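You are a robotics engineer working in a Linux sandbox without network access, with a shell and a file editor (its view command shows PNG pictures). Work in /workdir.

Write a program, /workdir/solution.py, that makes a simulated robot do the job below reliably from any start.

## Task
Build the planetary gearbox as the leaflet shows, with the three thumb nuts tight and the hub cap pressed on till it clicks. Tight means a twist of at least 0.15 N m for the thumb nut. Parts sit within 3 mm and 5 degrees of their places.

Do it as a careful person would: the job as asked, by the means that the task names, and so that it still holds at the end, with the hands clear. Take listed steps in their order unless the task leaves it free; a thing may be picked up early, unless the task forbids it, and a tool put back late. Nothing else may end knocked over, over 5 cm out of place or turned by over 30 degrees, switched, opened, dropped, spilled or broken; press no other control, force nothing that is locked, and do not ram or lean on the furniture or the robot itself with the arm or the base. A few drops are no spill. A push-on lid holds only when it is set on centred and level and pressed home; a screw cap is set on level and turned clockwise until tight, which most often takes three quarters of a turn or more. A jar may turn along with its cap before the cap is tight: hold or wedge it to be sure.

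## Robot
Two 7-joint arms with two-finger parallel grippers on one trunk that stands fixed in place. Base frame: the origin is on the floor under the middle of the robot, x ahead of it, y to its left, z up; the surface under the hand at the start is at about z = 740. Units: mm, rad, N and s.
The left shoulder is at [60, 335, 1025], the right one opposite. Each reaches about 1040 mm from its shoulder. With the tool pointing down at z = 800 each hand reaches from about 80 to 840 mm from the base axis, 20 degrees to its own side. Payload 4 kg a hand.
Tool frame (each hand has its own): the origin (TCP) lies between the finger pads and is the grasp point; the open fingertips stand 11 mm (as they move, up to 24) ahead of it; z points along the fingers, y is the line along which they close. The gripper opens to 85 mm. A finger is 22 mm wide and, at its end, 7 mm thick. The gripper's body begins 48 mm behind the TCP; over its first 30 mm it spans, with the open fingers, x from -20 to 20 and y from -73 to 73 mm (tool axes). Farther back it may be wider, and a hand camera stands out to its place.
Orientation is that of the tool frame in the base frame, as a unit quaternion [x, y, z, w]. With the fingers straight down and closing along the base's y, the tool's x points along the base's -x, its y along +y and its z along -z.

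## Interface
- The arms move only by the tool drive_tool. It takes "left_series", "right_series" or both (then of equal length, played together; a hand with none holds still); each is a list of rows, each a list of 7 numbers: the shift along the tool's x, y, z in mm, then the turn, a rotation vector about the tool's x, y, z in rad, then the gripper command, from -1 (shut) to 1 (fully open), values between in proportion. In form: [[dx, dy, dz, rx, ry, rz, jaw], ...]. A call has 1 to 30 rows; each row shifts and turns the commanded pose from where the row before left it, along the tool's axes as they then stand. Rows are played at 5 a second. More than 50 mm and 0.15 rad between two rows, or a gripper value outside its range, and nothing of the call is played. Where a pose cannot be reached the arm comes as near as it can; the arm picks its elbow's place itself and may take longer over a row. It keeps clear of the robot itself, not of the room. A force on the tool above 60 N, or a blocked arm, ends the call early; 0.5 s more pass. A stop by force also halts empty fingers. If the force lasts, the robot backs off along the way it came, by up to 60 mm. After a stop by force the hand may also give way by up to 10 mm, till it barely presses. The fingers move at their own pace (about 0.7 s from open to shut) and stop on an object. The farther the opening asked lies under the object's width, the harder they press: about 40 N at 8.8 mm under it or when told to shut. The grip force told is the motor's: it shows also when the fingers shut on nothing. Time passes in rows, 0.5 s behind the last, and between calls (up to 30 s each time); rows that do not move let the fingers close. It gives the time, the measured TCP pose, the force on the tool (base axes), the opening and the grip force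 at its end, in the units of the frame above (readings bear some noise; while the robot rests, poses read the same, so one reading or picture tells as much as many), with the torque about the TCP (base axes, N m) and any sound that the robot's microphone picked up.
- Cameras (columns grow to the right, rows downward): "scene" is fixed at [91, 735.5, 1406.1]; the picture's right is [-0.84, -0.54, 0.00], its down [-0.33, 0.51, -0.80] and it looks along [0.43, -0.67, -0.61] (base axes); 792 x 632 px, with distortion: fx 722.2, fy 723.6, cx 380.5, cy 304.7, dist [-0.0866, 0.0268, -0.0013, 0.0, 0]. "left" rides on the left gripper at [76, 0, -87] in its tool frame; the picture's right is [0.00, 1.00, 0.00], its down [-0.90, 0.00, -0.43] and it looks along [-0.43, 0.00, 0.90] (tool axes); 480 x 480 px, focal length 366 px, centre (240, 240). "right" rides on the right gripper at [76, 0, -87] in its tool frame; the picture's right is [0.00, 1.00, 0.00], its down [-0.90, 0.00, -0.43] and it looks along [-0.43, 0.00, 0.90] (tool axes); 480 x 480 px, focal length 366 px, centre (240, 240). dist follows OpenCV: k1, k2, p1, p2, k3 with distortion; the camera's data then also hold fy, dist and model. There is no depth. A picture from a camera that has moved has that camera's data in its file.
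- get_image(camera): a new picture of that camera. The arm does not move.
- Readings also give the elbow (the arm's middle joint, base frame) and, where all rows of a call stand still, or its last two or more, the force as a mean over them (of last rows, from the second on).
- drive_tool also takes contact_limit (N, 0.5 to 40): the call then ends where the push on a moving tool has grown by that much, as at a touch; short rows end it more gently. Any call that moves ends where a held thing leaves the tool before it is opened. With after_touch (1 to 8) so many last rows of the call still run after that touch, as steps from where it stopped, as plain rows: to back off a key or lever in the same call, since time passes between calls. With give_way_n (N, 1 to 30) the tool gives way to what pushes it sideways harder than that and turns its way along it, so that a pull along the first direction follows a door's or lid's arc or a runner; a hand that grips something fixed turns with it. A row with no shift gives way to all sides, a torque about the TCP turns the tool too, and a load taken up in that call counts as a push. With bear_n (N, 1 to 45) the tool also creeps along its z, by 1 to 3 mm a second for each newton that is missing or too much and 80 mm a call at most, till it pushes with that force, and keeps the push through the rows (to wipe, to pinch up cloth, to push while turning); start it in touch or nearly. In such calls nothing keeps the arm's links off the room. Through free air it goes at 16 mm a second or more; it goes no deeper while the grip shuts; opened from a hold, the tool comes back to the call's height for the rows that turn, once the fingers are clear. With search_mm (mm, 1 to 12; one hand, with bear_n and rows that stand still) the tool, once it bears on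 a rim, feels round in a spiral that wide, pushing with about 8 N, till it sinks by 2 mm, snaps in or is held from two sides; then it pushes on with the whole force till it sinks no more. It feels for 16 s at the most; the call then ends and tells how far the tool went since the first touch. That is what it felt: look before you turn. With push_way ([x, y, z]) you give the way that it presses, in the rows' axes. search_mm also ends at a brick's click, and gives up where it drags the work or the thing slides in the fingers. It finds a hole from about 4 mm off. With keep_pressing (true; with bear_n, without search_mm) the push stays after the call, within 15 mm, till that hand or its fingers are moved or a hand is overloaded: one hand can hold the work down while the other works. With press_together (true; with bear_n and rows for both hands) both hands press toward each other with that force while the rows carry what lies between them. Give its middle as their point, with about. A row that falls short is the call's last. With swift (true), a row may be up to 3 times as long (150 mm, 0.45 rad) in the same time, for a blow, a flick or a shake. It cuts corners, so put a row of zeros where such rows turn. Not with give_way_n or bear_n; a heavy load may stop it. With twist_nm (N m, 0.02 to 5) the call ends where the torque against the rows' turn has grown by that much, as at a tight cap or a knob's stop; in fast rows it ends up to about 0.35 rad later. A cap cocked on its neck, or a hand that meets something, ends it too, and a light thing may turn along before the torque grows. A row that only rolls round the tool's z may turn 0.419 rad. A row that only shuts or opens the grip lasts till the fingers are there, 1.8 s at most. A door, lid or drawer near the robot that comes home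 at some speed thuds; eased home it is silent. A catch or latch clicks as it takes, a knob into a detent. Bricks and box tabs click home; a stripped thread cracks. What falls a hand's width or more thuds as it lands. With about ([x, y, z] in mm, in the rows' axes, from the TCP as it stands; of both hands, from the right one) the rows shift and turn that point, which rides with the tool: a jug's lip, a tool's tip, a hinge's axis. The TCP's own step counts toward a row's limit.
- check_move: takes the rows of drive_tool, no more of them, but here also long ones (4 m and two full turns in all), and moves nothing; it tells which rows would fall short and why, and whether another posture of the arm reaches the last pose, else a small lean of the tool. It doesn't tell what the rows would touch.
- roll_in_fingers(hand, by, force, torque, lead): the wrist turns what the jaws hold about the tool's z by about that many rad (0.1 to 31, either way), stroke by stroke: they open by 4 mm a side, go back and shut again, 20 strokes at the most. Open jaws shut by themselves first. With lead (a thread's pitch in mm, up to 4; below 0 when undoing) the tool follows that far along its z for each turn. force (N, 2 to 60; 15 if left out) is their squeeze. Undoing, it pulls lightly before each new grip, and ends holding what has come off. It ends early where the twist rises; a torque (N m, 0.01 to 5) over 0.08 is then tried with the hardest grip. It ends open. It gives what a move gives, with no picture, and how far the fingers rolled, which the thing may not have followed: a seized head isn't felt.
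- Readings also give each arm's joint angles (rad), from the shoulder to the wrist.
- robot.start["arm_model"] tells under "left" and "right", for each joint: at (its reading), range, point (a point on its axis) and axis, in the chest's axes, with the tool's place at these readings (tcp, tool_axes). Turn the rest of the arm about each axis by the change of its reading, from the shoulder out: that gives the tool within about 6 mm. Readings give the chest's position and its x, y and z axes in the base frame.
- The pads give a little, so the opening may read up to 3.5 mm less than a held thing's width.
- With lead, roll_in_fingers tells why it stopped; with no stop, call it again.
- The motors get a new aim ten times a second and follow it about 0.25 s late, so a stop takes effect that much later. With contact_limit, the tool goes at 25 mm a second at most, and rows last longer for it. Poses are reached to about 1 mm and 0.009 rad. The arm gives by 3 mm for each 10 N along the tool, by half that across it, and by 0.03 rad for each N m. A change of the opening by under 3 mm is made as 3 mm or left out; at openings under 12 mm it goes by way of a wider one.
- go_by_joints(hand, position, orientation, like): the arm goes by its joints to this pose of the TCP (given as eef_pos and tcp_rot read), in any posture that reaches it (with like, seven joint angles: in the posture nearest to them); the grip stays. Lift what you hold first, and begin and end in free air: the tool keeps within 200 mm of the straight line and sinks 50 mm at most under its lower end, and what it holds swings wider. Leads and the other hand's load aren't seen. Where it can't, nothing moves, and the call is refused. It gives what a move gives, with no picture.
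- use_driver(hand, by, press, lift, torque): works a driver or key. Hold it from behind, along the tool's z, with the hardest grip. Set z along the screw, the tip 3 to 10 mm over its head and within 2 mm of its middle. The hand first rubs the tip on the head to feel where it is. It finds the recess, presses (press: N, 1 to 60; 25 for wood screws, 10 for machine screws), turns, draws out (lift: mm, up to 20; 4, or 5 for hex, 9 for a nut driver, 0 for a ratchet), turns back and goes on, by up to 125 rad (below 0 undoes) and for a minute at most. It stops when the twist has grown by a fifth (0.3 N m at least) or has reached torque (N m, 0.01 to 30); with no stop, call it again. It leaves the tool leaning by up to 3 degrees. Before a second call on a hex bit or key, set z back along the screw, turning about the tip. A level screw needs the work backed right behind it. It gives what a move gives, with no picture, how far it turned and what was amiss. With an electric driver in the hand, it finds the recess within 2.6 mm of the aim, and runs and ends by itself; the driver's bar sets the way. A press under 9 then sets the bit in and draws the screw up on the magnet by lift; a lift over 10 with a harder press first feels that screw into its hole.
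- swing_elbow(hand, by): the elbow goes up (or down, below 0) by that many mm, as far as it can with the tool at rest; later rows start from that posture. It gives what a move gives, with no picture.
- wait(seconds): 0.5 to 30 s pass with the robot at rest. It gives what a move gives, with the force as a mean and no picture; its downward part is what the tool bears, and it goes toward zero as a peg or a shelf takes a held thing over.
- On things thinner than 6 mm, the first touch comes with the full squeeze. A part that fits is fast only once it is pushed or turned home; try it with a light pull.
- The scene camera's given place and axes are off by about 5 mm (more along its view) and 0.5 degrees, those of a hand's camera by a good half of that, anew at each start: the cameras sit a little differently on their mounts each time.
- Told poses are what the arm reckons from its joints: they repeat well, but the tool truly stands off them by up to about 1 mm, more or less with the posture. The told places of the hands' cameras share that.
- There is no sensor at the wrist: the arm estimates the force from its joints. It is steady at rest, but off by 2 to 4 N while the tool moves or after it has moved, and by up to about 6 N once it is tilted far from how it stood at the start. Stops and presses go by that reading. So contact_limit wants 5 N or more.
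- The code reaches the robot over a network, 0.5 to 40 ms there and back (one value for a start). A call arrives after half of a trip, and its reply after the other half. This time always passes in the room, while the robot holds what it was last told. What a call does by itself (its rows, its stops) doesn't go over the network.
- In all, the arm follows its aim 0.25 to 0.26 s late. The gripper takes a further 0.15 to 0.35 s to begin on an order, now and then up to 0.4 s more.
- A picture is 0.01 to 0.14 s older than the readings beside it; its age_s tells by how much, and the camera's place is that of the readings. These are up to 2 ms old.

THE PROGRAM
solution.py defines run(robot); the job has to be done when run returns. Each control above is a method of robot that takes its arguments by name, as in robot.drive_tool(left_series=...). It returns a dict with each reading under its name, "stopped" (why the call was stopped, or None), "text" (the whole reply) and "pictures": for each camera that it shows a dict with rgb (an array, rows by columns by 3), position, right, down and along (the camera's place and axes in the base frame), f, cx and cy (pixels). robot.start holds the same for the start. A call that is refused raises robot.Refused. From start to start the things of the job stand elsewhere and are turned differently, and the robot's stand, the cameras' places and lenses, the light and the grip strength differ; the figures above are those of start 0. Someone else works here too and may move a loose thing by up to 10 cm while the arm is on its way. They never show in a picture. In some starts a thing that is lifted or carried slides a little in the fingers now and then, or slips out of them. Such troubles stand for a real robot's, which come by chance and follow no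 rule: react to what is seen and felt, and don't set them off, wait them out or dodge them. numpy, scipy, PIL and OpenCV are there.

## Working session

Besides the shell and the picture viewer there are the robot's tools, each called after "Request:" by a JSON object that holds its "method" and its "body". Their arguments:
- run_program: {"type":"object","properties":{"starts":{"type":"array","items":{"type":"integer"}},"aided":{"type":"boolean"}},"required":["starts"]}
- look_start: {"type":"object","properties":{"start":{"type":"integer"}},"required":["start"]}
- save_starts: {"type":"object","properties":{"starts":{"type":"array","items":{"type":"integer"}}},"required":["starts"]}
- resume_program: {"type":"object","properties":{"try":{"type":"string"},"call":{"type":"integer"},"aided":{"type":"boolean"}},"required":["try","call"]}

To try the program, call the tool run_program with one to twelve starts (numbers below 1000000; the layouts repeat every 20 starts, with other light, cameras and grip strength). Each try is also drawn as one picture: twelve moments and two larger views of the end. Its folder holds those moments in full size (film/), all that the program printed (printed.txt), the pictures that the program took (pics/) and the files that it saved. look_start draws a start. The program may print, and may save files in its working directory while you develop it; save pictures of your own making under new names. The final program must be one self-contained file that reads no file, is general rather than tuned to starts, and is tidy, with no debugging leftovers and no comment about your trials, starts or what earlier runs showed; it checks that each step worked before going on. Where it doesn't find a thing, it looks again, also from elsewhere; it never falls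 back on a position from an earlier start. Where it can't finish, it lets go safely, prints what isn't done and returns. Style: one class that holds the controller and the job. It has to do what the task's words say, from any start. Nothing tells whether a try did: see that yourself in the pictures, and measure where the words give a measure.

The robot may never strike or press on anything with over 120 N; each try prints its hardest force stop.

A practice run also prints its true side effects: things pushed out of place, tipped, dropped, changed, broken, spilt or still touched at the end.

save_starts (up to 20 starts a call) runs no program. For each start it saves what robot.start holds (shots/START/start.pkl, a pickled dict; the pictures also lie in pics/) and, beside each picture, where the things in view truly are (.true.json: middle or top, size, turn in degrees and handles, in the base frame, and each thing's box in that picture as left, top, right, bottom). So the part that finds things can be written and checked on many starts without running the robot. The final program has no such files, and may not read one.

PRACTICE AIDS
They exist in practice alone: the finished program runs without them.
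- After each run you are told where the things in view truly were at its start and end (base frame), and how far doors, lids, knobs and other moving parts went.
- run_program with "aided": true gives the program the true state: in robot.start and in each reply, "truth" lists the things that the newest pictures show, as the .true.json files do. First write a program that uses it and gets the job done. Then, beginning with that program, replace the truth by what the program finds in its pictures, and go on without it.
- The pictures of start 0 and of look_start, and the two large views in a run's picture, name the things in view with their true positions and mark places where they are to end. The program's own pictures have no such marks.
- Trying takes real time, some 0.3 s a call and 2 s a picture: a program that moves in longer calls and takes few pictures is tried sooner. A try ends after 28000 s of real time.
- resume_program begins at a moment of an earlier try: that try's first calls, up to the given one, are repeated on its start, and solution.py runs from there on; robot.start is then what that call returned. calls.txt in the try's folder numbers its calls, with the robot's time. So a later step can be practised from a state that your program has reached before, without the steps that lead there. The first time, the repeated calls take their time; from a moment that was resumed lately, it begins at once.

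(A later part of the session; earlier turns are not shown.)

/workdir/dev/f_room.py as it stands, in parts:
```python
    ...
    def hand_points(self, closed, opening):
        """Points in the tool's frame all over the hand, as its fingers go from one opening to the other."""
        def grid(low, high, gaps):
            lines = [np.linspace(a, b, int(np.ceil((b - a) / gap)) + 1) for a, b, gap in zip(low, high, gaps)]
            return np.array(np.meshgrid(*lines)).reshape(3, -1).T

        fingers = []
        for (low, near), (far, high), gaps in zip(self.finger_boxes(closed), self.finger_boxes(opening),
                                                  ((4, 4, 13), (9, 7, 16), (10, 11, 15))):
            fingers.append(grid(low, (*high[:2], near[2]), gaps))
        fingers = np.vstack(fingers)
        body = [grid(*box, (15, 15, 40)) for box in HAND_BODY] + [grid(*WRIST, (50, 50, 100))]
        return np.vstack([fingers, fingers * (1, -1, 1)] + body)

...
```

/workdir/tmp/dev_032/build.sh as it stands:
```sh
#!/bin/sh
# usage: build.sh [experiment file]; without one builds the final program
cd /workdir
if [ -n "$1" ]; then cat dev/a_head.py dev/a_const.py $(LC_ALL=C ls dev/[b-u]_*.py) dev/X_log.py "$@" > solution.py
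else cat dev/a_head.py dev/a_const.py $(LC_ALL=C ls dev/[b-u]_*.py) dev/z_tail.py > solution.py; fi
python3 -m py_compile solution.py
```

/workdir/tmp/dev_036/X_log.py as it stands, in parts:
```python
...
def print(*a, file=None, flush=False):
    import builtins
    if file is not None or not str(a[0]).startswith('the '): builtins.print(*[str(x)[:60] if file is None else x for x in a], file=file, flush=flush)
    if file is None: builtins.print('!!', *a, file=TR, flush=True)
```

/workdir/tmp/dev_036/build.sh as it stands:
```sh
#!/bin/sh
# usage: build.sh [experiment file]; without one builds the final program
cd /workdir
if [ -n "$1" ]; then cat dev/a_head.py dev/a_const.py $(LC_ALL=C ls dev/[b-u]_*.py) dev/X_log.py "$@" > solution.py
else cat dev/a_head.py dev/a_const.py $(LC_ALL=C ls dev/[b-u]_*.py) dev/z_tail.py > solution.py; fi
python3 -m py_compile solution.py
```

```bash
cd /workdir; sed -n 1440,1850p solution.py
```

```text
        """The best of the poses in the plate's frame that seat the part, and its cost."""
        count = {"planet": 12, "spider": 3}.get(seat.name, 36)
        turns = self.phase(seat) + 2 * np.pi * np.arange(count) / count
        targets = np.array([self.pose((seat.x, seat.y, seat.z), turn * UP) for turn in turns])
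        tools = targets @ np.linalg.inv(held)
        across = tools[:, :2, 3] if GRIPS[seat.name].middle else tools[:, :2, 1]
        askew = self.wrap(np.degrees(np.arctan2(across[:, 1], across[:, 0])) - seat.across, seat.period or 1)
        world = self.plate @ tools
        body = self.hand_points(20, 20)
        costs = self.strain(hand, self.lifted(world, max(HOVER - seat.z, 10)))
        costs += (askew / 12) ** 2 + self.crowding(world, body[body[:, 2] < -45])
        return targets[costs.argmin()], costs.min()

    def track_plate(self, view, others=()):
        """Brings the plate's pose up to date as this view has it. Returns whether it was seen."""
        others = self.gearbox()[1:] + list(others)
        fit = self.fit("plate", self.plate, [view], (1.5, 1.5, 0.7, 0.002, 0.002, 0.01), (4, 3, 2, 1.5, 1, 1), others)
        if fit.support < 0.55:
            fit = self.best([fit, self.fit("plate", self.plate, [view], (6, 6, 0.7, 0.002, 0.002, 0.08),
                                           (14, 10, 7, 5, 3, 2, 1.5, 1, 1), others)])
        if fit.support > SURE:
            self.plate = fit.pose
        return fit.support > SURE

    def gap(self, hand, target):
        """How far the held part still stands above its seat."""
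        return (self.tool(hand) @ self.held.pose - self.plate @ target)[2, 3]

    def over(self, target, z):
        """The tool's pose with the held part's foot at this height over the plate's underside."""
        return self.lifted(self.plate @ target @ np.linalg.inv(self.held.pose), z - target[2, 3])

    def sight(self, hand, seat, target):
        """Measures the held part and the plate in one picture. Returns the part's target."""
        view = self.look(hand)
        self.measure_held(view)
        if not self.track_plate(view, [(seat.name, view.tool @ self.held.pose)]):
            raise Setback("the plate is not where it was")
        if seat.name not in ("planet", "ring", "spider"):
            target = target @ self.spin(self.yaw(np.linalg.inv(self.plate @ target) @ view.tool @ self.held.pose))
        return target

    def lower(self, hand, seat, target):
        """Lowers the held part till it touches, slowly where it enters and where it ends."""
        levels = np.r_[np.arange(seat.entry + 1, seat.entry - 5, -1.5), seat.z + np.arange(7.5, -4, -1.5)]
        levels = np.unique(levels[levels < seat.z + self.gap(hand, target)].round(1))[::-1]
        self.move(hand, *(self.over(target, z) for z in levels), step=4, contact_limit=self.touch_limit(hand))

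    def wriggle(self, hand, seat, target):
        """Turns a toothed part under a light push till it drops in."""
        stuck = self.gap(hand, target)
        for angle in WRIGGLES.get(seat.name, ()):
            target = target @ self.spin(angle)
            self.move(hand, self.over(target, seat.z + self.gap(hand, target)), rest=2, bear_n=6)
            if self.gap(hand, target) < stuck - 2.5:
                return self.lower(hand, seat, target)

    def insert(self, hand, seat):
        """Brings the held part to its seat and leaves it there."""
        target, _ = self.placing(hand, seat, self.held.pose)
        if seat.name == "nut":
            turn = self.wrist_turn(hand, self.over(target, HOVER))[2]
            target = target @ self.spin(self.stroke_start(hand, seat) - turn)
        if not self.reach(hand, self.over(target, max(HOVER, seat.entry + 10))):
            raise Setback("the gearbox is out of reach")
        for attempt, nudge in enumerate(NUDGES):
            target = self.sight(hand, seat, target)
            aim = self.pose(self.plate[:3, :3].T @ self.tool(hand)[:3, :3] @ (*nudge, 0)) @ target
            if not attempt:
                self.move(hand, self.over(aim, max(HOVER - 6, seat.entry + 3)))
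            self.steer(hand, self.over(aim, seat.entry + 3), step=5, contact_limit=self.touch_limit(hand))
            self.lower(hand, seat, aim)
            if self.gap(hand, target) > seat.play and (attempt or seat.name == "wheel"):
                self.wriggle(hand, seat, aim)
            if self.gap(hand, target) < seat.play and self.gap(hand, self.sight(hand, seat, target)) < seat.play + 0.7:
                break
            back = seat.entry + 5 - seat.z - self.gap(hand, target)
            self.move(hand, self.lifted(self.aim[hand], back), step=5, rest=1)
        else:
            raise Setback(f"the {seat.name} does not go home")
        width, self.held = self.held.width, None
        if seat.name == "nut":
            self.stroke(hand, STROKE)
        self.let_go(hand, width + 8)

    def view_seat(self, seat):
        """A picture of the gearbox from above this seat. The plate is found anew if it has moved."""
        for _ in range(3):
            place = self.carry(self.plate, (seat.x, seat.y, seat.z))
            hand = self.nearer_hand(place + 95 * UP)
            turn = np.clip(self.wrist_turn(hand, self.aim[hand])[2], -1.2, 1.2)
            view = self.look_at(hand, place, (-10, 0, 95), turn)
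            if self.track_plate(view):
                return view
            self.find_plate()
        raise Unfinished("the plate could not be measured")

    def turned_as(self, place, pose):
        """The upright pose at this place in the plate's frame, turned like the given one on the table."""
        return self.pose(place, self.yaw(np.linalg.inv(self.plate) @ pose) * UP)

    def follow_gears(self, view):
        """Notes how the sun and the planets are turned."""
        for k, (name, pose) in enumerate(self.built):
            if name in ("sun", "planet"):
                others = self.gearbox()
                _, at = others.pop(k + 1)
                fit = self.best(self.fit(name, at @ self.spin(turn), [view], (0.3, 0.3, 0.3, 0.003, 0.003, 0.1),
                                         (3, 2, 1.5, 1), others) for turn in (0, -0.17, 0.17))
                self.built[k] = name, self.turned_as(pose[:3, 3], fit.pose)

    def review(self, seat):
        """Looks whether the part sits in its seat, and notes it as built if so. Returns it if it is stuck above."""
        def support(fit):
            if seat.name != "spacer":
                return fit.support
            top = self.carry(fit.pose, np.c_[self.polygon(5.8), np.full(72, 18)])
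            column, row = self.project(view, top).round().astype(int).clip(0, len(view.light) - 1).T
            return fit.support * min(self.mask(view, "grey")[row, column].mean() / 0.7, 1) ** 2

        view = self.view_seat(seat)
        turns = (0,) if seat.name == "spider" else self.turns(seat.name)
        guesses = [self.plate @ self.pose((seat.x, seat.y, z), (self.phase(seat) + turn) * UP)
                   for z in np.arange(seat.z, seat.entry + 4, 3.5) for turn in turns]
        fits = [self.fit(seat.name, guess, [view], (0.5, 0.5, 2, 0.03, 0.03, 0.1), (3, 2, 1.5, 1, 1), self.gearbox())
                for guess in guesses]
        low = [fit for fit in fits if fit.pose[2, 3] - self.plate[2, 3] < seat.z + seat.play + 0.5]
        best, seated = max(fits, key=support), max(low, key=support, default=None)
        if seated and support(seated) > max(SEEN, 0.85 * support(best)):
            self.built.append((seat.name, self.turned_as((seat.x, seat.y, seat.z), seated.pose)))
            best = None
        self.follow_gears(view)
        if best and support(best) > SEEN + 0.1:
            return Part(seat.name, best.pose, best.support, view.hand)
        return None

    # ------------------------------------------------------------------ the nuts and the cap

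    def stroke_start(self, hand, seat):
        """The wrist's turn from which it can make a whole clockwise stroke over this seat."""
        x, y, _ = self.carry(self.plate, (seat.x, seat.y, 0)) - self.shoulder(hand)
        return min(np.arctan2(y, x) + SIDE[hand] * 0.85 + STROKE / 2, 2.6)

    def insist(self, hand, poses):
        """Plays these poses, whether or not the work lets the tool follow them."""
        if self.drive(hand, poses):
            self.aim[hand] = self.tool(hand)
            raise Setback("the arm was stopped")

    def roll(self, hand, angle):
        """Turns the tool about its own axis, clockwise as seen from behind it."""
        count = int(abs(angle) / 0.41) + 1
        self.insist(hand, [self.aim[hand] @ self.spin(angle * (k + 1) / count) for k in range(count)])

    def stroke(self, hand, angle, opening=LIGHT_GRIP):
        """Shuts the fingers on the nut between them and turns it."""
        self.opening[hand] = opening
        self.insist(hand, [self.aim[hand], self.lifted(self.aim[hand], -0.1 - THREAD_PITCH * angle / (2 * np.pi))])
        self.roll(hand, angle)

    def watch_nut(self, hand, seat, heights=(0,)):
        """Measures the nut on its pin, at about one of these heights over its seat. Returns its height and turn."""
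        view, slack = self.look(hand), (0.2, 0.2, 1.5 if len(heights) > 1 else 0.2, 0.005, 0.005, 0.2)
        if not self.track_plate(view):
            raise Setback("the plate is not where it was")
        guesses = [self.plate @ self.pose((seat.x, seat.y, seat.z + z), (0, 0, turn))
                   for z in heights for turn in self.turns("nut")]
        best = self.best(self.fit("nut", guess, [view], slack, (3, 2, 1.5, 1, 1)) for guess in guesses)
        if best.support < SEEN:
            raise Setback("the nut is not seen on its pin")
        seen = np.linalg.inv(self.plate) @ best.pose
        self.built[-1] = "nut", self.pose((seat.x, seat.y, seen[2, 3]), (0, 0, self.yaw(seen)))
        return seen[2, 3], self.yaw(seen)

    def over_seat(self, hand, seat, z, width, turn):
        """The tool's pose on the seat's axis, with its fingertips at this height over the plate's underside."""
        return self.upright(hand, self.carry(self.plate, (seat.x, seat.y, z + self.tip(width))), turn)

    def turn_nut(self, hand, seat, z, angle, opening, offset=(0, 0, 0)):
        """Takes the nut at this height by its sides, turns it, and goes back open. Returns the grip force."""
        grip = GRIPS["nut"]
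        tool = self.over_seat(hand, seat, z + grip.levels[0], grip.width, self.stroke_start(hand, seat))
        if self.steer(hand, self.pose(offset) @ tool, 0.6, step=5, contact_limit=9):
            raise Setback("the fingers touch something beside the nut")
        self.stroke(hand, angle, opening)
        force = self.reading[hand + "_grasp_force"]
        self.move(hand, opening=ROUND_NUT, rest=1)
        self.roll(hand, -angle)
        return force

    def run_down(self, hand, seat):
        """Spins the nut down its thread with a light grip till that slips. Returns the nut's turn and twist there.

        A stroke is an odd number of half knurls long, so that the pictures tell whether the nut has followed.
        """
        pins, turns, offset, opening, force = [], [], np.zeros(3), LIGHT_GRIP, 0.0
        for _ in range(26):
            z, turn = self.watch_nut(hand, seat, (0, 2.5, 5, 7))
            turns.append(turn)
            pins.append(self.carry(self.plate, (seat.x, seat.y, 0)) * (1, 1, 0))
            turned = np.abs(self.wrap(np.array(turns[-3:]) - turn, KNURL_STEP))
            if z < seat.z + 1 and len(turns) > 2 and turned.max() < KNURL_STEP / 8:
                return turn, SLIP_LEVER * force
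            if len(pins) > 1:  # a stroke off the pin's axis drags the plate along
                offset = np.clip(offset - 0.4 * (pins[-1] - pins[-2]), -1.5, 1.5)
            knurls = max((z - seat.z - 0.1) / THREAD_PITCH * 2 * np.pi // KNURL_STEP, 1)
            force = self.turn_nut(hand, seat, z, min((knurls + 0.5) * KNURL_STEP, STROKE), opening, offset)
            if force < 12:
                turns, opening = [], opening - 1
        raise Setback("the nut does not go down its thread")

    def twist(self, hand, seat):
        """How tight the nut is, by how far it has gone on since the light grip slipped on it."""
        turn, twist = self.snug
        gone_on = self.wrap(turn - self.watch_nut(hand, seat)[1] - KNURL_STEP / 3, KNURL_STEP) + KNURL_STEP / 3
        return twist + NUT_STIFFNESS * gone_on

    def press_on(self, hand, tool, force):
        """Sets the shut fingertips on what lies just under this pose, and presses with the force."""
        self.move(hand, self.lifted(self.aim[hand], max(tool[2, 3] + 6 - self.aim[hand][2, 3], 0)), step=8)
        self.move(hand, self.lifted(tool, 6), rest=1)
        self.move(hand, opening=0, rest=1)
        self.steer(hand, self.lifted(tool, 2))
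        for _ in range(9):
            if self.bear(hand, tool, force, 0) < 1.5:
                break
        if self.reading[hand + "_force"][2] < 0.6 * force:
            raise Setback("the fingers find nothing to press on")

    def bear(self, hand, tool, force, angle):
        """Keeps the fingertips upright on this pose with the force, and turns them by the angle.

        Returns how much deeper the arm aims for that.
        """
        here, aim, push = self.tool(hand), self.aim[hand], self.reading[hand + "_force"][2]
        astray, inward = (here - tool)[:3, 3] * (1, 1, 0), (self.shoulder(hand) - tool[:3, 3]) * (1, 1, 0)
        if np.linalg.norm(astray) > 6 or here[2, 3] < tool[2, 3] - 6:
            raise Setback("the fingers do not stay on the part")
        depth = min((0.2 if angle else 0.55) * (force - push), 8, ARM_GIVE - np.linalg.norm((here - aim)[:3, 3]))
        shift = depth * (0.19 * inward / np.linalg.norm(inward) - UP)
        shift -= astray * max(1 - 1.2 / (np.linalg.norm(astray) + 1e-9), 0)
        lean = 0.6 * np.cross(here[:3, 2], tool[:3, 2]) * (push > 10)
        axes = self.pose(turn=aim[:3, :3])
        self.insist(hand, [self.pose(aim[:3, 3] + shift * s, lean * s) @ axes @ self.spin(angle * s)
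                           for s in (0.5, 1, 1)])
        return depth

    def ease_off(self, hand, tool):
        """Takes the push away and lifts the fingertips over this pose."""
        turn = self.wrist_turn(hand, self.aim[hand])[2]
        self.move(hand, self.upright(hand, tool[:3, 3] + 8 * UP, turn), step=9, rest=1)

    def wring(self, hand, seat, turn):
        """Twists the nut under the pressed fingertips, which hold more twist than a weak grip does."""
        tool = self.over_seat(hand, seat, seat.z + self.models["nut"].height, 0, turn)
        self.press_on(hand, tool, NUT_PRESS)
        for _ in range(4):
            self.bear(hand, tool, NUT_PRESS, np.radians(15))
            if self.beside(self.tool(hand)[:3, 3], tool[:3, 3]) > 4.5:
                break
        self.ease_off(hand, tool)
        self.move(hand, opening=ROUND_NUT, rest=1)

    def screw_down(self, seat):
        """Runs the nut down, and tightens it with the hardest grip and, if that is too weak, under a push."""
        hand = self.nearer_hand(self.carry(self.plate, (seat.x, seat.y, HOVER + 30)))
        start = self.stroke_start(hand, seat)
        if not self.reach(hand, self.over_seat(hand, seat, HOVER + 8, ROUND_NUT, start), opening=ROUND_NUT):
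            raise Setback("the nut is out of reach")
        self.snug = self.snug or self.run_down(hand, seat)
        for back in (None, None, 1.57, 0, 0.8, 2.3):
            missing = WELL_TIGHT - self.twist(hand, seat)
            if missing < 0:
                return
            if back is None:
                self.turn_nut(hand, seat, seat.z, 1.5 * missing / NUT_STIFFNESS + 0.1, 0)
            else:
                self.wring(hand, seat, start - back)
        if self.twist(hand, seat) < TIGHT:
            raise Setback("the nut is not tight")

    def snap_cap(self, seat):
        hand = self.nearer_hand(self.carry(self.plate, (0, 0, seat.z + 50)))
        tool = self.over_seat(hand, seat, seat.z + self.models["cap"].height + 1, 0, 0)
        if not self.reach(hand, self.lifted(tool, 15), opening=0):
            raise Setback("the cap is out of reach")
        self.press_on(hand, tool, CAP_PRESS)
        self.ease_off(hand, tool)
        if not self.clicked:
            raise Setback("the cap has not clicked")

    # ------------------------------------------------------------------ the job

    def look_round(self):
        """Finds the plate, learns on it how each camera sits, and maps the table."""
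        for hand in SIDE:
            self.set_posture(hand)
        self.find_plate()
        close, wide = {}, {}
        for hand in (self.working, OTHER[self.working]):
            close[hand], wide[hand] = self.calibrate(hand), self.overview(hand)
        wood, seen = self.wood_map([view for hand in SIDE for view in close[hand] + wide[hand]])
        self.chart_table(wood, seen)
        self.boards = [self.find_board(hand, wide[hand]) for hand in SIDE]
        self.chart_ground(wood)
        for hand in SIDE:
            self.survey(wide[hand])

    def free_hand(self):
        """Lifts the working hand clear, and sets down on the table what it holds. Returns where, or None."""
        hand, place = self.working, None
        try:
            if not self.held and 5 < self.width(hand) < 77:
                self.move(hand, opening=self.width(hand) + 8, rest=1)
            self.move(hand, self.lifted(self.aim[hand], max(self.rise(hand, self.aim[hand]), 0)), step=6)
            if self.held:
                name = self.held.name
                goal, _ = self.set_down(hand, name, self.held.pose)
                self.put_down(hand, goal)
                place = self.middle_of(name, goal)
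        except Setback as setback:
            print(setback)
            self.let_go(hand, self.width(hand) + 10)
        return place

    def bring(self, part, seat):
        """Brings the part to its seat, or first to a better place. Returns where to look for it if it is not seated."""
        try:
            plan = self.choose_plan(part, seat)
            if not self.pick(plan.part, plan.hold):
                return self.middle_of(part.name, part.pose)
            if plan.seats:
                self.insert(plan.hold.hand, seat)
            else:
                self.put_down(plan.hold.hand, plan.goal)
            return self.middle_of(part.name, plan.goal)
        except Setback as setback:
            print(setback)
            below = self.tool(self.working)[:3, 3] * (1, 1, 0) + BOARD_TOP * UP
            place = self.free_hand()
            return below if place is None else place

    def install(self, seat):
        """Finds a part for this seat and fits it."""
        count, earlier = len(self.built), self.gearbox_views(seat.name)
        part = self.locate(seat.name)
        self.bad_grasps = []
        for _ in range(TRIES):
            place = self.bring(part, seat)
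            part = self.review(seat)
            if len(self.built) > count:
                return
            part = (self.find_fallen(seat.name, earlier) or part or self.inspect(seat.name, place, 70)
                    or self.locate(seat.name))
        raise Unfinished(f"a {seat.name} could not be fitted")

    def fasten(self, seat):
        """Tightens a nut or presses the cap home. Returns whether that is done and the part is still seen there."""
        count, fast = len(self.built), True
        try:
            (self.screw_down if seat.name == "nut" else self.snap_cap)(seat)
        except Setback as setback:
            print(setback)
            self.free_hand()
            fast = False
        self.built.pop()
        self.review(seat)
        return fast and len(self.built) == count

    def do_step(self, number):
        """Does one step of the leaflet. Returns whether its part is fast where it has to be."""
        seat = LEAFLET[number]
        for _ in range(3):
            if len(self.built) == number:
                self.snug, self.clicked = None, False
                self.install(seat)
            if seat.name not in ("nut", "cap") or self.fasten(seat):
                return True
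        if len(self.built) == number:
            raise Unfinished(f"a {seat.name} does not stay in its place")
        return False

    def withdraw(self):
        """Lets go of everything and takes both hands back to where they began."""
        self.free_hand()
        for hand in (self.working, OTHER[self.working]):
            self.travel(hand, self.upright(hand, self.robot.start[hand + "_eef_pos"]), opening=85)

    def build(self):
        """Works through the leaflet, and ends with the hands clear."""
        undone = []
        try:
            self.look_round()
            for number, seat in enumerate(LEAFLET):
                if not self.do_step(number):
                    undone.append(f"a {seat.name} is not known to be fast")
        except Exception as trouble:  # whatever it is, the hands still have to let go and withdraw
            print(trouble)
        undone += [f"a {seat.name} is not fitted" for seat in LEAFLET[len(self.built):]]
        print("Not done: " + "; ".join(undone) if undone else "The gearbox is built.")
        self.withdraw()


def run(robot):
    GearboxBuilder(robot).build()
```

```bash
cd /workdir; head -3 dev/d_move.py | cat -A | cut -c1-80; tail -2 dev/c_fit.py | cat -A | cut -c1-80; tail -2 dev/d_move.py | cat -A | cut -c1-80
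sed -i '1{/^$/d}' dev/d_move.py; echo >> dev/d_move.py
sh dev/build.sh; grep -n -B3 -A2 "# -----" solution.py | cut -c1-100
python3 - <<'E'
import ast,re
src=open('solution.py').read()
t=ast.parse(src)
names=set()
for n in t.body:
    if isinstance(n,ast.Assign):
        for tg in n.targets:
            for x in ast.walk(tg):
                if isinstance(x,ast.Name): names.add(x.id)
    if isinstance(n,(ast.Import,ast.ImportFrom)):
        for a in n.names: names.add(a.asname or a.name)
for k in names:
    if len(re.findall(r'\b'+k+r'\b',src))<2: print('unused',k)
cls=[n for n in t.body if isinstance(n,ast.ClassDef) and n.name=='GearboxBuilder'][0]
for f in cls.body:
    if isinstance(f,ast.FunctionDef):
        if not re.search(r'(self|cls|\))\.'+f.name+r'\b',src): print('unused method',f.name)
        # unused locals/args
        stores={x.id for x in ast.walk(f) if isinstance(x,ast.Name) and isinstance(x.ctx,ast.Store)}|{a.arg for x in ast.walk(f) if isinstance(x,ast.arguments) for a in x.args}
        loads={x.id for x in ast.walk(f) if isinstance(x,ast.Name) and isinstance(x.ctx,ast.Load)}
        u=stores-loads-{'_','self','cls'}
        if u: print(f.name,u)
        import builtins
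        und=loads-stores-names-set(dir(builtins))-{x.name for x in ast.walk(f) if isinstance(x,ast.FunctionDef)}-{'Setback','Unfinished','setback','trouble'}
        if und: print('undefined',f.name,und)
attrs=set(re.findall(r'self\.(\w+)',src))
meth={f.name for f in cls.body if isinstance(f,ast.FunctionDef)}
for a in attrs-meth:
    c=len(re.findall(r'self\.'+a+r'\b',src))
    if c<2: print('attr',a,c)
E
```

```text
$
    # ------------------------------------------------------------------ moving$
$
        return Fit(pose, float(support.mean()), len(support))$
$
        """The hand that best points down on this place; the one at work, if it 
        return min(SIDE, key=lambda hand: self.strain(hand, self.upright(hand, p
198-        self.snug = None
199-        self.clicked = False
200-
201:    # ------------------------------------------------------------------ geometry
202-
203-    @staticmethod
--
317-            height=height, middle=np.array([0, 0, height / 2]),
318-            radius=max(np.linalg.norm(h[:, :2], axis=1).max() for h in hulls))
319-
320:    # ------------------------------------------------------------------ fitting shapes to pictu
321-
322-    @staticmethod
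--
480-            pose = self.pose(middle + axes @ change[:3], axes @ change[3:]) @ self.pose(-middle)
481-        return Fit(pose, float(support.mean()), len(support))
482-
483:    # ------------------------------------------------------------------ moving
484-
485-    def tool(self, hand):
--
700-        """The hand that best points down on this place; the one at work, if it does about as we
701-        return min(SIDE, key=lambda hand: self.strain(hand, self.upright(hand, place)) + 2 * (ha
702-
703:    # ------------------------------------------------------------------ finding things
704-
705-    def mask(self, view, colour):
--
1119-                        return part
1120-        raise Unfinished(f"no {name} was found")
1121-
1122:    # ------------------------------------------------------------------ keeping clear of thing
1123-
1124-    @staticmethod
--
1223-            raise Setback("there is no free place on the table")
1224-        return self.cell_places(TABLE)[::10, ::10][room > radius], room[room > radius]
1225-
1226:    # ------------------------------------------------------------------ taking parts
1227-
1228-    def tool_poses(self, grip, turns, pitches, depths, offsets):
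--
1424-        self.move(hand, *(self.lifted(tool, z) for z in (6, 4, 2, 0.5, -1, -2.5, -4)), step=4, 
1425-        self.let_go(hand, self.held.width + 10)
1426-
1427:    # ------------------------------------------------------------------ fitting parts
1428-
1429-    def phase(self, seat):
--
1573-            return Part(seat.name, best.pose, best.support, view.hand)
1574-        return None
1575-
1576:    # ------------------------------------------------------------------ the nuts and the cap
1577-
1578-    def stroke_start(self, hand, seat):
--
1728-        if not self.clicked:
1729-            raise Setback("the cap has not clicked")
1730-
1731:    # ------------------------------------------------------------------ the job
1732-
1733-    def look_round(self):
unused method __init__
undefined within_reach {'goals'}
undefined drive {'options'}
undefined move {'opening', 'rest', 'step', 'options', 'goals'}
undefined steer {'options'}
undefined travel {'options'}
undefined reach {'options'}
hand_points {'far'}
```

```bash
cd /workdir; sed -i 's/for (low, near), (far, high), gaps in zip(self.finger_boxes(closed), self.finger_boxes(opening),/for (low, near), (_, high), gaps in zip(self.finger_boxes(closed), self.finger_boxes(opening),/; s/^                                                  ((4, 4, 13), (9, 7, 16), (10, 11, 15))):/                                                ((4, 4, 13), (9, 7, 16), (10, 11, 15))):/' dev/f_room.py; grep -n -A2 "for (low, near)" dev/f_room.py; sh dev/build.sh dev/F.py; cat dev/F.py; df -h /workdir | tail -1
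```

```text
81:        for (low, near), (_, high), gaps in zip(self.finger_boxes(closed), self.finger_boxes(opening),
82-                                                ((4, 4, 13), (9, 7, 16), (10, 11, 15))):
83-            fingers.append(grid(low, (*high[:2], near[2]), gaps))


def run(robot):
    g = Dev(robot)
    try:
        g.build()
    except Exception as e:
        tr('!! CRASH', traceback.format_exc()); print('CRASH', repr(e)[:200])
    finally:
        g.keep('end')
        g.save()
/dev/vda        252G   12G   70G  15% /
```

Request:
{"method": "run_program", "body": {"starts": [61,63,68,73,77,64,70,71]}}

```text
start 61: the program ran to its end; ended at 1681 s after 1117 calls; force stops 0; side effects: none; picture: runs/041_start61/film.png
truly, at the start (base frame, mm): gearbox plate middle [607.0, 94.0, 766.0], turned -86.0 degrees; ball bearing middle [455.0, 440.0, 758.0], turned -90.0 degrees; ball bearing middle [455.0, 380.0, 758.0], turned -90.0 degrees; ball bearing middle [455.0, 320.0, 758.0], turned -90.0 degrees; ball bearing middle [455.0, 260.0, 758.0], turned -90.0 degrees; planet gear middle [509.0, 420.0, 756.0], turned 163.0 degrees; gear spacer middle [550.0, 482.0, 758.0], turned 54.0 degrees; planet gear middle [571.0, 298.0, 756.0], turned 117.0 degrees; gear spacer middle [600.0, 237.0, 758.0], turned 12.0 degrees; planet gear middle [516.0, 226.0, 756.0], turned -170.0 degrees; gear spacer middle [621.0, 305.0, 758.0], turned 151.0 degrees; sun gear middle [667.0, 368.0, 761.0], turned 21.0 degrees; ring gear middle [605.0, -93.0, 756.0], turned -177.0 degrees; spider plate middle [648.0, -257.0, 758.0], turned -70.0 degrees; hand wheel middle [494.0, -335.0, 761.0], turned -163.0 degrees; thumb nut middle [501.0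, -79.0, 756.0], turned 28.0 degrees
truly, at the end (base frame, mm): gearbox plate middle [605.0, 94.0, 766.0], turned -88.0 degrees; planet gear middle [586.0, 125.0, 757.0], turned -158.0 degrees; gear spacer middle [586.0, 125.0, 766.0], turned 87.0 degrees; planet gear middle [641.0, 96.0, 757.0], turned 144.0 degrees; gear spacer middle [641.0, 96.0, 766.0], turned 104.0 degrees; planet gear middle [588.0, 63.0, 757.0], turned 171.0 degrees; gear spacer middle [589.0, 63.0, 766.0], turned 153.0 degrees; sun gear middle [605.0, 94.0, 762.0], turned 27.0 degrees; ring gear middle [605.0, 95.0, 757.0], turned 174.0 degrees; spider plate middle [600.0, 102.0, 779.0], turned 32.0 degrees; hand wheel middle [606.0, 94.0, 787.0], turned -92.0 degrees; thumb nut middle [641.0, 96.0, 790.0], turned 152.0 degrees; thumb nut middle [586.0, 125.0, 790.0], turned -12.0 degrees; thumb nut middle [588.0, 63.0, 790.0], turned -48.0 degrees; hub cap middle [605.0, 94.0, 815.0], turned 166.0 degrees; parts board middle [560.0, 350.0, 750.0], turned -90.0 degrees
The gearbox is built.

start 63: the program ran to its end; ended at 1430 s after 1032 calls; force stops 0; side effects: none; picture: runs/041_start63/film.png
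truly, at the start (base frame, mm): gearbox plate middle [647.0, -23.0, 766.0], turned -83.0 degrees; ball bearing middle [436.0, 334.0, 758.0], turned -91.0 degrees; ball bearing middle [434.0, 274.0, 758.0], turned -91.0 degrees; ball bearing middle [433.0, 214.0, 758.0], turned -91.0 degrees; ball bearing middle [432.0, 154.0, 758.0], turned -91.0 degrees; planet gear middle [491.0, 336.0, 756.0], turned 75.0 degrees; gear spacer middle [687.0, 389.0, 747.0], turned 169.0 degrees; planet gear middle [529.0, 251.0, 756.0], turned 165.0 degrees; gear spacer middle [474.0, 237.0, 758.0], turned -6.0 degrees; planet gear middle [474.0, -7.0, 747.0], turned 18.0 degrees; gear spacer middle [608.0, 157.0, 758.0], turned -70.0 degrees; sun gear middle [611.0, 301.0, 761.0], turned 17.0 degrees; ring gear middle [575.0, -219.0, 756.0], turned -86.0 degrees; spider plate middle [663.0, -351.0, 758.0], turned -70.0 degrees; hand wheel middle [539.0, -359.0, 772.0], turned -90.0 degrees; thumb nut middle [439.0, -144.0, 756.0], turned 5.0 degrees
truly, at the end (base frame, mm): gearbox plate middle [644.0, -26.0, 766.0], turned -85.0 degrees; planet gear middle [629.0, -58.0, 757.0], turned 40.0 degrees; gear spacer middle [629.0, -58.0, 766.0], turned -170.0 degrees; planet gear middle [623.0, 4.0, 757.0], turned -111.0 degrees; gear spacer middle [680.0, -22.0, 766.0], turned 117.0 degrees; planet gear middle [680.0, -22.0, 757.0], turned 100.0 degrees; gear spacer middle [623.0, 4.0, 766.0], turned -74.0 degrees; sun gear middle [644.0, -25.0, 762.0], turned 17.0 degrees; ring gear middle [644.0, -25.0, 757.0], turned -148.0 degrees; spider plate middle [653.0, -25.0, 779.0], turned -85.0 degrees; hand wheel middle [644.0, -25.0, 787.0], turned -97.0 degrees; thumb nut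 middle [680.0, -22.0, 790.0], turned 74.0 degrees; thumb nut middle [629.0, -58.0, 790.0], turned -32.0 degrees; thumb nut middle [623.0, 4.0, 790.0], turned -11.0 degrees; hub cap middle [644.0, -26.0, 815.0], turned -32.0 degrees; parts board middle [574.0, -274.0, 756.0], turned -90.0 degrees
The gearbox is built.

start 68: the program ran to its end; ended at 1592 s after 1167 calls; force stops 0; side effects: none; picture: runs/041_start68/film.png
truly, at the start (base frame, mm): gearbox plate middle [531.0, 33.0, 766.0], turned -108.0 degrees; ball bearing middle [355.0, 390.0, 758.0], turned -90.0 degrees; ball bearing middle [355.0, 330.0, 758.0], turned -90.0 degrees; ball bearing middle [355.0, 270.0, 758.0], turned -90.0 degrees; ball bearing middle [355.0, 210.0, 758.0], turned -90.0 degrees; planet gear middle [415.0, 453.0, 752.0], turned 91.0 degrees; gear spacer middle [327.0, 453.0, 749.0], turned 152.0 degrees; planet gear middle [425.0, 300.0, 756.0], turned -79.0 degrees; gear spacer middle [292.0, 301.0, 747.0], turned -90.0 degrees; planet gear middle [377.0, 68.0, 747.0], turned 108.0 degrees; gear spacer middle [499.0, 259.0, 758.0], turned 139.0 degrees; sun gear middle [598.0, 438.0, 759.0], turned -38.0 degrees; ring gear middle [530.0, -154.0, 756.0], turned -6.0 degrees; spider plate middle [549.0, -307.0, 758.0], turned -70.0 degrees; hand wheel middle [425.0, -397.0, 763.0], turned 94.0 degrees; thumb nut middle [305.0, -184.0, 749.0], turned -107.0 degrees
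truly, at the end (base frame, mm): gearbox plate middle [530.0, 29.0, 766.0], turned -110.0 degrees; planet gear middle [524.0, 64.0, 757.0], turned 93.0 degrees; planet gear middle [503.0, 6.0, 757.0], turned -116.0 degrees; planet gear middle [565.0, 17.0, 757.0], turned -177.0 degrees; sun gear middle [530.0, 29.0, 762.0], turned -26.0 degrees; ring gear middle [530.0, 29.0, 757.0], turned -87.0 degrees; spider plate middle [539.0, 26.0, 779.0], turned -110.0 degrees; hand wheel middle [530.0, 29.0, 787.0], turned 98.0 degrees; thumb nut middle [524.0, 64.0, 790.0], turned 14.0 degrees; thumb nut middle [564.0, 17.0, 790.0], turned -38.0 degrees; thumb nut middle [503.0, 6.0, 790.0], turned -4.0 degrees; hub cap middle [530.0, 29.0, 814.0], turned -44.0 degrees; parts board middle [460.0, 300.0, 750.0], turned -90.0 degrees; parts board middle [460.0, -230.0, 756.0], turned -90.0 degrees; leaflet middle [772.0, 49.0, 873.0], turned -89.0 degrees
The gearbox is built.

start 73: the program ran to its end; ended at 1780 s after 1297 calls; force stops 0; side effects: none; picture: runs/041_start73/film.png
truly, at the start (base frame, mm): gearbox plate middle [435.0, 45.0, 766.0], turned -83.0 degrees; ball bearing middle [305.0, 390.0, 758.0], turned -90.0 degrees; ball bearing middle [305.0, 330.0, 758.0], turned -90.0 degrees; ball bearing middle [305.0, 270.0, 758.0], turned -90.0 degrees; ball bearing middle [305.0, 210.0, 758.0], turned -90.0 degrees; planet gear middle [332.0, 447.0, 753.0], turned -144.0 degrees; gear spacer middle [355.0, 338.0, 758.0], turned -14.0 degrees; planet gear middle [259.0, 290.0, 754.0], turned 179.0 degrees; gear spacer middle [478.0, 180.0, 758.0], turned -5.0 degrees; planet gear middle [375.0, 220.0, 756.0], turned -68.0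 degrees; gear spacer middle [338.0, 275.0, 758.0], turned 177.0 degrees; sun gear middle [537.0, 421.0, 761.0], turned 0.0 degrees; ring gear middle [421.0, -148.0, 756.0], turned -85.0 degrees; spider plate middle [511.0, -279.0, 758.0], turned -69.0 degrees; hand wheel middle [392.0, -260.0, 772.0], turned 9.0 degrees; thumb nut middle [256.0, -129.0, 747.0], turned -136.0 degrees
truly, at the end (base frame, mm): gearbox plate middle [429.0, 44.0, 766.0], turned -87.0 degrees; planet gear middle [413.0, 12.0, 757.0], turned -169.0 degrees; planet gear middle [466.0, 46.0, 757.0], turned -170.0 degrees; planet gear middle [410.0, 74.0, 757.0], turned -50.0 degrees; gear spacer middle [465.0, 46.0, 766.0], turned -1.0 degrees; sun gear middle [429.0, 44.0, 762.0], turned -21.0 degrees; ring gear middle [429.0, 44.0, 757.0], turned -90.0 degrees; spider plate middle [438.0, 45.0, 779.0], turned -87.0 degrees; hand wheel middle [429.0, 44.0, 787.0], turned 35.0 degrees; thumb nut middle [465.0, 46.0, 790.0], turned -103.0 degrees; thumb nut middle [413.0, 12.0, 790.0], turned -14.0 degrees; thumb nut middle [410.0, 74.0, 790.0], turned 5.0 degrees; hub cap middle [429.0, 44.0, 814.0], turned -50.0 degrees; parts board middle [422.0, -203.0, 756.0], turned -89.0 degrees; parts board middle [410.0, 300.0, 750.0], turned -90.0 degrees; leaflet middle [698.0, 99.0, 873.0], turned -89.0 degrees
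The gearbox is built.

start 77: the program ran to its end; ended at 1407 s after 1026 calls; force stops 0; side effects: none; picture: runs/041_start77/film.png
truly, at the start (base frame, mm): gearbox plate middle [480.0, -104.0, 766.0], turned -9.0 degrees; ball bearing middle [355.0, 240.0, 758.0], turned -90.0 degrees; ball bearing middle [355.0, 180.0, 758.0], turned -90.0 degrees; ball bearing middle [355.0, 120.0, 758.0], turned -90.0 degrees; ball bearing middle [355.0, 60.0, 758.0], turned -90.0 degrees; planet gear middle [582.0, 276.0, 756.0], turned 121.0 degrees; gear spacer middle [423.0, 295.0, 749.0], turned 96.0 degrees; planet gear middle [508.0, 43.0, 756.0], turned 95.0 degrees; gear spacer middle [353.0, 19.0, 758.0], turned 137.0 degrees; planet gear middle [430.0, 34.0, 756.0], turned -27.0 degrees; gear spacer middle [608.0, 3.0, 747.0], turned 13.0 degrees; sun gear middle [574.0, 163.0, 761.0], turned 29.0 degrees; ring gear middle [510.0, -295.0, 756.0], turned -108.0 degrees; spider plate middle [548.0, -457.0, 758.0], turned -70.0 degrees; thumb nut middle [363.0, -268.0, 756.0], turned -52.0 degrees; thumb nut middle [350.0, -340.0, 756.0], turned -90.0 degrees
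truly, at the end (base frame, mm): gearbox plate middle [478.0, -107.0, 766.0], turned -12.0 degrees; ball bearing middle [505.0, -131.0, 753.0], turned -29.0 degrees; planet gear middle [444.0, -119.0, 757.0], turned 54.0 degrees; gear spacer middle [485.0, -72.0, 766.0], turned 84.0 degrees; planet gear middle [485.0, -72.0, 757.0], turned 83.0 degrees; gear spacer middle [444.0, -119.0, 766.0], turned 64.0 degrees; planet gear middle [505.0, -130.0, 757.0], turned 22.0 degrees; gear spacer middle [504.0, -131.0, 766.0], turned 57.0 degrees; sun gear middle [478.0, -107.0, 762.0], turned 30.0 degrees; ring gear middle [478.0, -107.0, 757.0], turned -95.0 degrees; spider plate middle [485.0, -113.0, 779.0], turned -131.0 degrees; hand wheel middle [478.0, -107.0, 787.0], turned 87.0 degrees; thumb nut middle [504.0, -131.0, 790.0], turned 72.0 degrees; thumb nut middle [485.0, -72.0, 790.0], turned 18.0 degrees; thumb nut middle [443.0, -119.0, 790.0], turned 0.0 degrees; hub cap middle [478.0, -107.0, 814.0], turned 166.0 degrees
The gearbox is built.

start 64: the program ran to its end; ended at 1428 s after 1039 calls; force stops 0; side effects: none; picture: runs/041_start64/film.png
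truly, at the start (base frame, mm): gearbox plate middle [448.0, -64.0, 766.0], turned -89.0 degrees; ball bearing middle [336.0, 307.0, 758.0], turned -95.0 degrees; ball bearing middle [330.0, 248.0, 758.0], turned -95.0 degrees; ball bearing middle [325.0, 188.0, 758.0], turned -95.0 degrees; ball bearing middle [320.0, 128.0, 758.0], turned -95.0 degrees; planet gear middle [475.0, 321.0, 756.0], turned -138.0 degrees; gear spacer middle [341.0, 339.0, 758.0], turned -179.0 degrees; planet gear middle [380.0, 193.0, 756.0], turned 155.0 degrees; gear spacer middle [283.0, 130.0, 758.0], turned -39.0 degrees; planet gear middle [423.0, 120.0, 756.0], turned 54.0 degrees; gear spacer middle [466.0, 189.0, 758.0], turned -116.0 degrees; sun gear middle [284.0, 290.0, 759.0], turned 171.0 degrees; ring gear middle [412.0, -242.0, 756.0], turned 26.0 degrees; spider plate middle [499.0, -407.0, 758.0], turned -70.0 degrees; hand wheel middle [302.0, -496.0, 763.0], turned 164.0 degrees; thumb nut middle [300.0, -230.0, 756.0], turned -90.0 degrees
truly, at the end (base frame, mm): gearbox plate middle [445.0, -65.0, 766.0], turned -93.0 degrees; planet gear middle [481.0, -67.0, 757.0], turned 132.0 degrees; gear spacer middle [481.0, -67.0, 766.0], turned 89.0 degrees; planet gear middle [426.0, -95.0, 757.0], turned 162.0 degrees; gear spacer middle [426.0, -96.0, 766.0], turned -135.0 degrees; planet gear middle [429.0, -34.0, 757.0], turned 133.0 degrees; gear spacer middle [429.0, -34.0, 766.0], turned -87.0 degrees; sun gear middle [445.0, -65.0, 762.0], turned 116.0 degrees; ring gear middle [445.0, -65.0, 757.0], turned -43.0 degrees; spider plate middle [454.0, -66.0, 779.0], turned -93.0 degrees; hand wheel middle [445.0, -65.0, 787.0], turned 175.0 degrees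; thumb nut middle [426.0, -95.0, 790.0], turned 37.0 degrees; thumb nut middle [481.0, -67.0, 790.0], turned 33.0 degrees; thumb nut middle [429.0, -33.0, 790.0], turned 102.0 degrees; hub cap middle [445.0, -65.0, 814.0], turned 123.0 degrees; parts board middle [410.0, -330.0, 756.0], turned -90.0 degrees
The gearbox is built.

start 70: the program ran to its end; ended at 1684 s after 1237 calls; force stops 0; side effects: none; picture: runs/041_start70/film.png
truly, at the start (base frame, mm): gearbox plate middle [644.0, 25.0, 766.0], turned -19.0 degrees; ball bearing middle [455.0, 390.0, 758.0], turned -90.0 degrees; ball bearing middle [455.0, 330.0, 758.0], turned -90.0 degrees; ball bearing middle [455.0, 270.0, 758.0], turned -90.0 degrees; ball bearing middle [455.0, 210.0, 758.0], turned -90.0 degrees; planet gear middle [655.0, 315.0, 756.0], turned -119.0 degrees; gear spacer middle [635.0, 384.0, 758.0], turned -20.0 degrees; planet gear middle [525.0, 300.0, 756.0], turned -79.0 degrees; gear spacer middle [663.0, 167.0, 758.0], turned -52.0 degrees; planet gear middle [528.0, 202.0, 756.0], turned -56.0 degrees; gear spacer middle [584.0, 262.0, 758.0], turned 12.0 degrees; sun gear middle [677.0, 377.0, 761.0], turned 92.0 degrees; ring gear middle [560.0, -175.0, 756.0], turned -86.0 degrees; spider plate middle [648.0, -307.0, 758.0], turned -70.0 degrees; hand wheel middle [436.0, -357.0, 772.0], turned 104.0 degrees; thumb nut middle [405.0, -187.0, 749.0], turned -157.0 degrees
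truly, at the end (base frame, mm): gearbox plate middle [640.0, 25.0, 766.0], turned -21.0 degrees; planet gear middle [653.0, 59.0, 757.0], turned -127.0 degrees; gear spacer middle [653.0, 59.0, 766.0], turned -41.0 degrees; planet gear middle [663.0, -2.0, 757.0], turned -35.0 degrees; gear spacer middle [663.0, -2.0, 766.0], turned -12.0 degrees; planet gear middle [605.0, 19.0, 757.0], turned -126.0 degrees; gear spacer middle [605.0, 19.0, 766.0], turned -152.0 degrees; sun gear middle [640.0, 26.0, 762.0], turned 40.0 degrees; ring gear middle [641.0, 25.0, 757.0], turned -10.0 degrees; spider plate middle [644.0, 34.0, 779.0], turned -20.0 degrees; hand wheel middle [640.0, 26.0, 787.0], turned -137.0 degrees; thumb nut middle [663.0, -2.0, 790.0], turned -27.0 degrees; thumb nut middle [604.0, 19.0, 790.0], turned 35.0 degrees; thumb nut middle [653.0, 59.0, 790.0], turned 40.0 degrees; hub cap middle [640.0, 26.0, 815.0], turned -114.0 degrees; parts board middle [560.0, -230.0, 756.0], turned -90.0 degrees
The gearbox is built.

start 71: the program ran to its end; ended at 1465 s after 1095 calls; force stops 0; side effects: none; picture: runs/041_start71/film.png
truly, at the start (base frame, mm): gearbox plate middle [593.0, -49.0, 766.0], turned -18.0 degrees; ball bearing middle [455.0, 290.0, 758.0], turned -90.0 degrees; ball bearing middle [455.0, 230.0, 758.0], turned -90.0 degrees; ball bearing middle [455.0, 170.0, 758.0], turned -90.0 degrees; ball bearing middle [455.0, 110.0, 758.0], turned -90.0 degrees; planet gear middle [515.0, 331.0, 756.0], turned -4.0 degrees; gear spacer middle [661.0, 287.0, 758.0], turned 84.0 degrees; planet gear middle [508.0, 192.0, 756.0], turned -14.0 degrees; gear spacer middle [712.0, 79.0, 749.0], turned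 -124.0 degrees; planet gear middle [525.0, 95.0, 756.0], turned 44.0 degrees; gear spacer middle [618.0, 162.0, 758.0], turned 163.0 degrees; sun gear middle [594.0, 345.0, 758.0], turned 147.0 degrees; ring gear middle [597.0, -271.0, 756.0], turned -92.0 degrees; spider plate middle [671.0, -412.0, 758.0], turned -76.0 degrees; hand wheel middle [500.0, -450.0, 772.0], turned 173.0 degrees; thumb nut middle [481.0, -190.0, 756.0], turned -41.0 degrees
truly, at the end (base frame, mm): gearbox plate middle [591.0, -53.0, 766.0], turned -19.0 degrees; planet gear middle [603.0, -19.0, 757.0], turned -25.0 degrees; gear spacer middle [603.0, -19.0, 766.0], turned 65.0 degrees; planet gear middle [556.0, -60.0, 757.0], turned -56.0 degrees; gear spacer middle [556.0, -60.0, 766.0], turned 157.0 degrees; planet gear middle [615.0, -80.0, 757.0], turned 94.0 degrees; gear spacer middle [615.0, -80.0, 766.0], turned -158.0 degrees; sun gear middle [591.0, -52.0, 762.0], turned 152.0 degrees; ring gear middle [591.0, -53.0, 757.0], turned -16.0 degrees; spider plate middle [597.0, -60.0, 779.0], turned -139.0 degrees; hand wheel middle [592.0, -52.0, 787.0], turned -152.0 degrees; thumb nut middle [556.0, -60.0, 790.0], turned 31.0 degrees; thumb nut middle [603.0, -19.0, 790.0], turned -13.0 degrees; hub cap middle [592.0, -52.0, 814.0], turned 176.0 degrees; parts board middle [591.0, -326.0, 756.0], turned -96.0 degrees; parts board middle [560.0, 200.0, 750.0], turned -90.0 degrees
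The gearbox is built.
```

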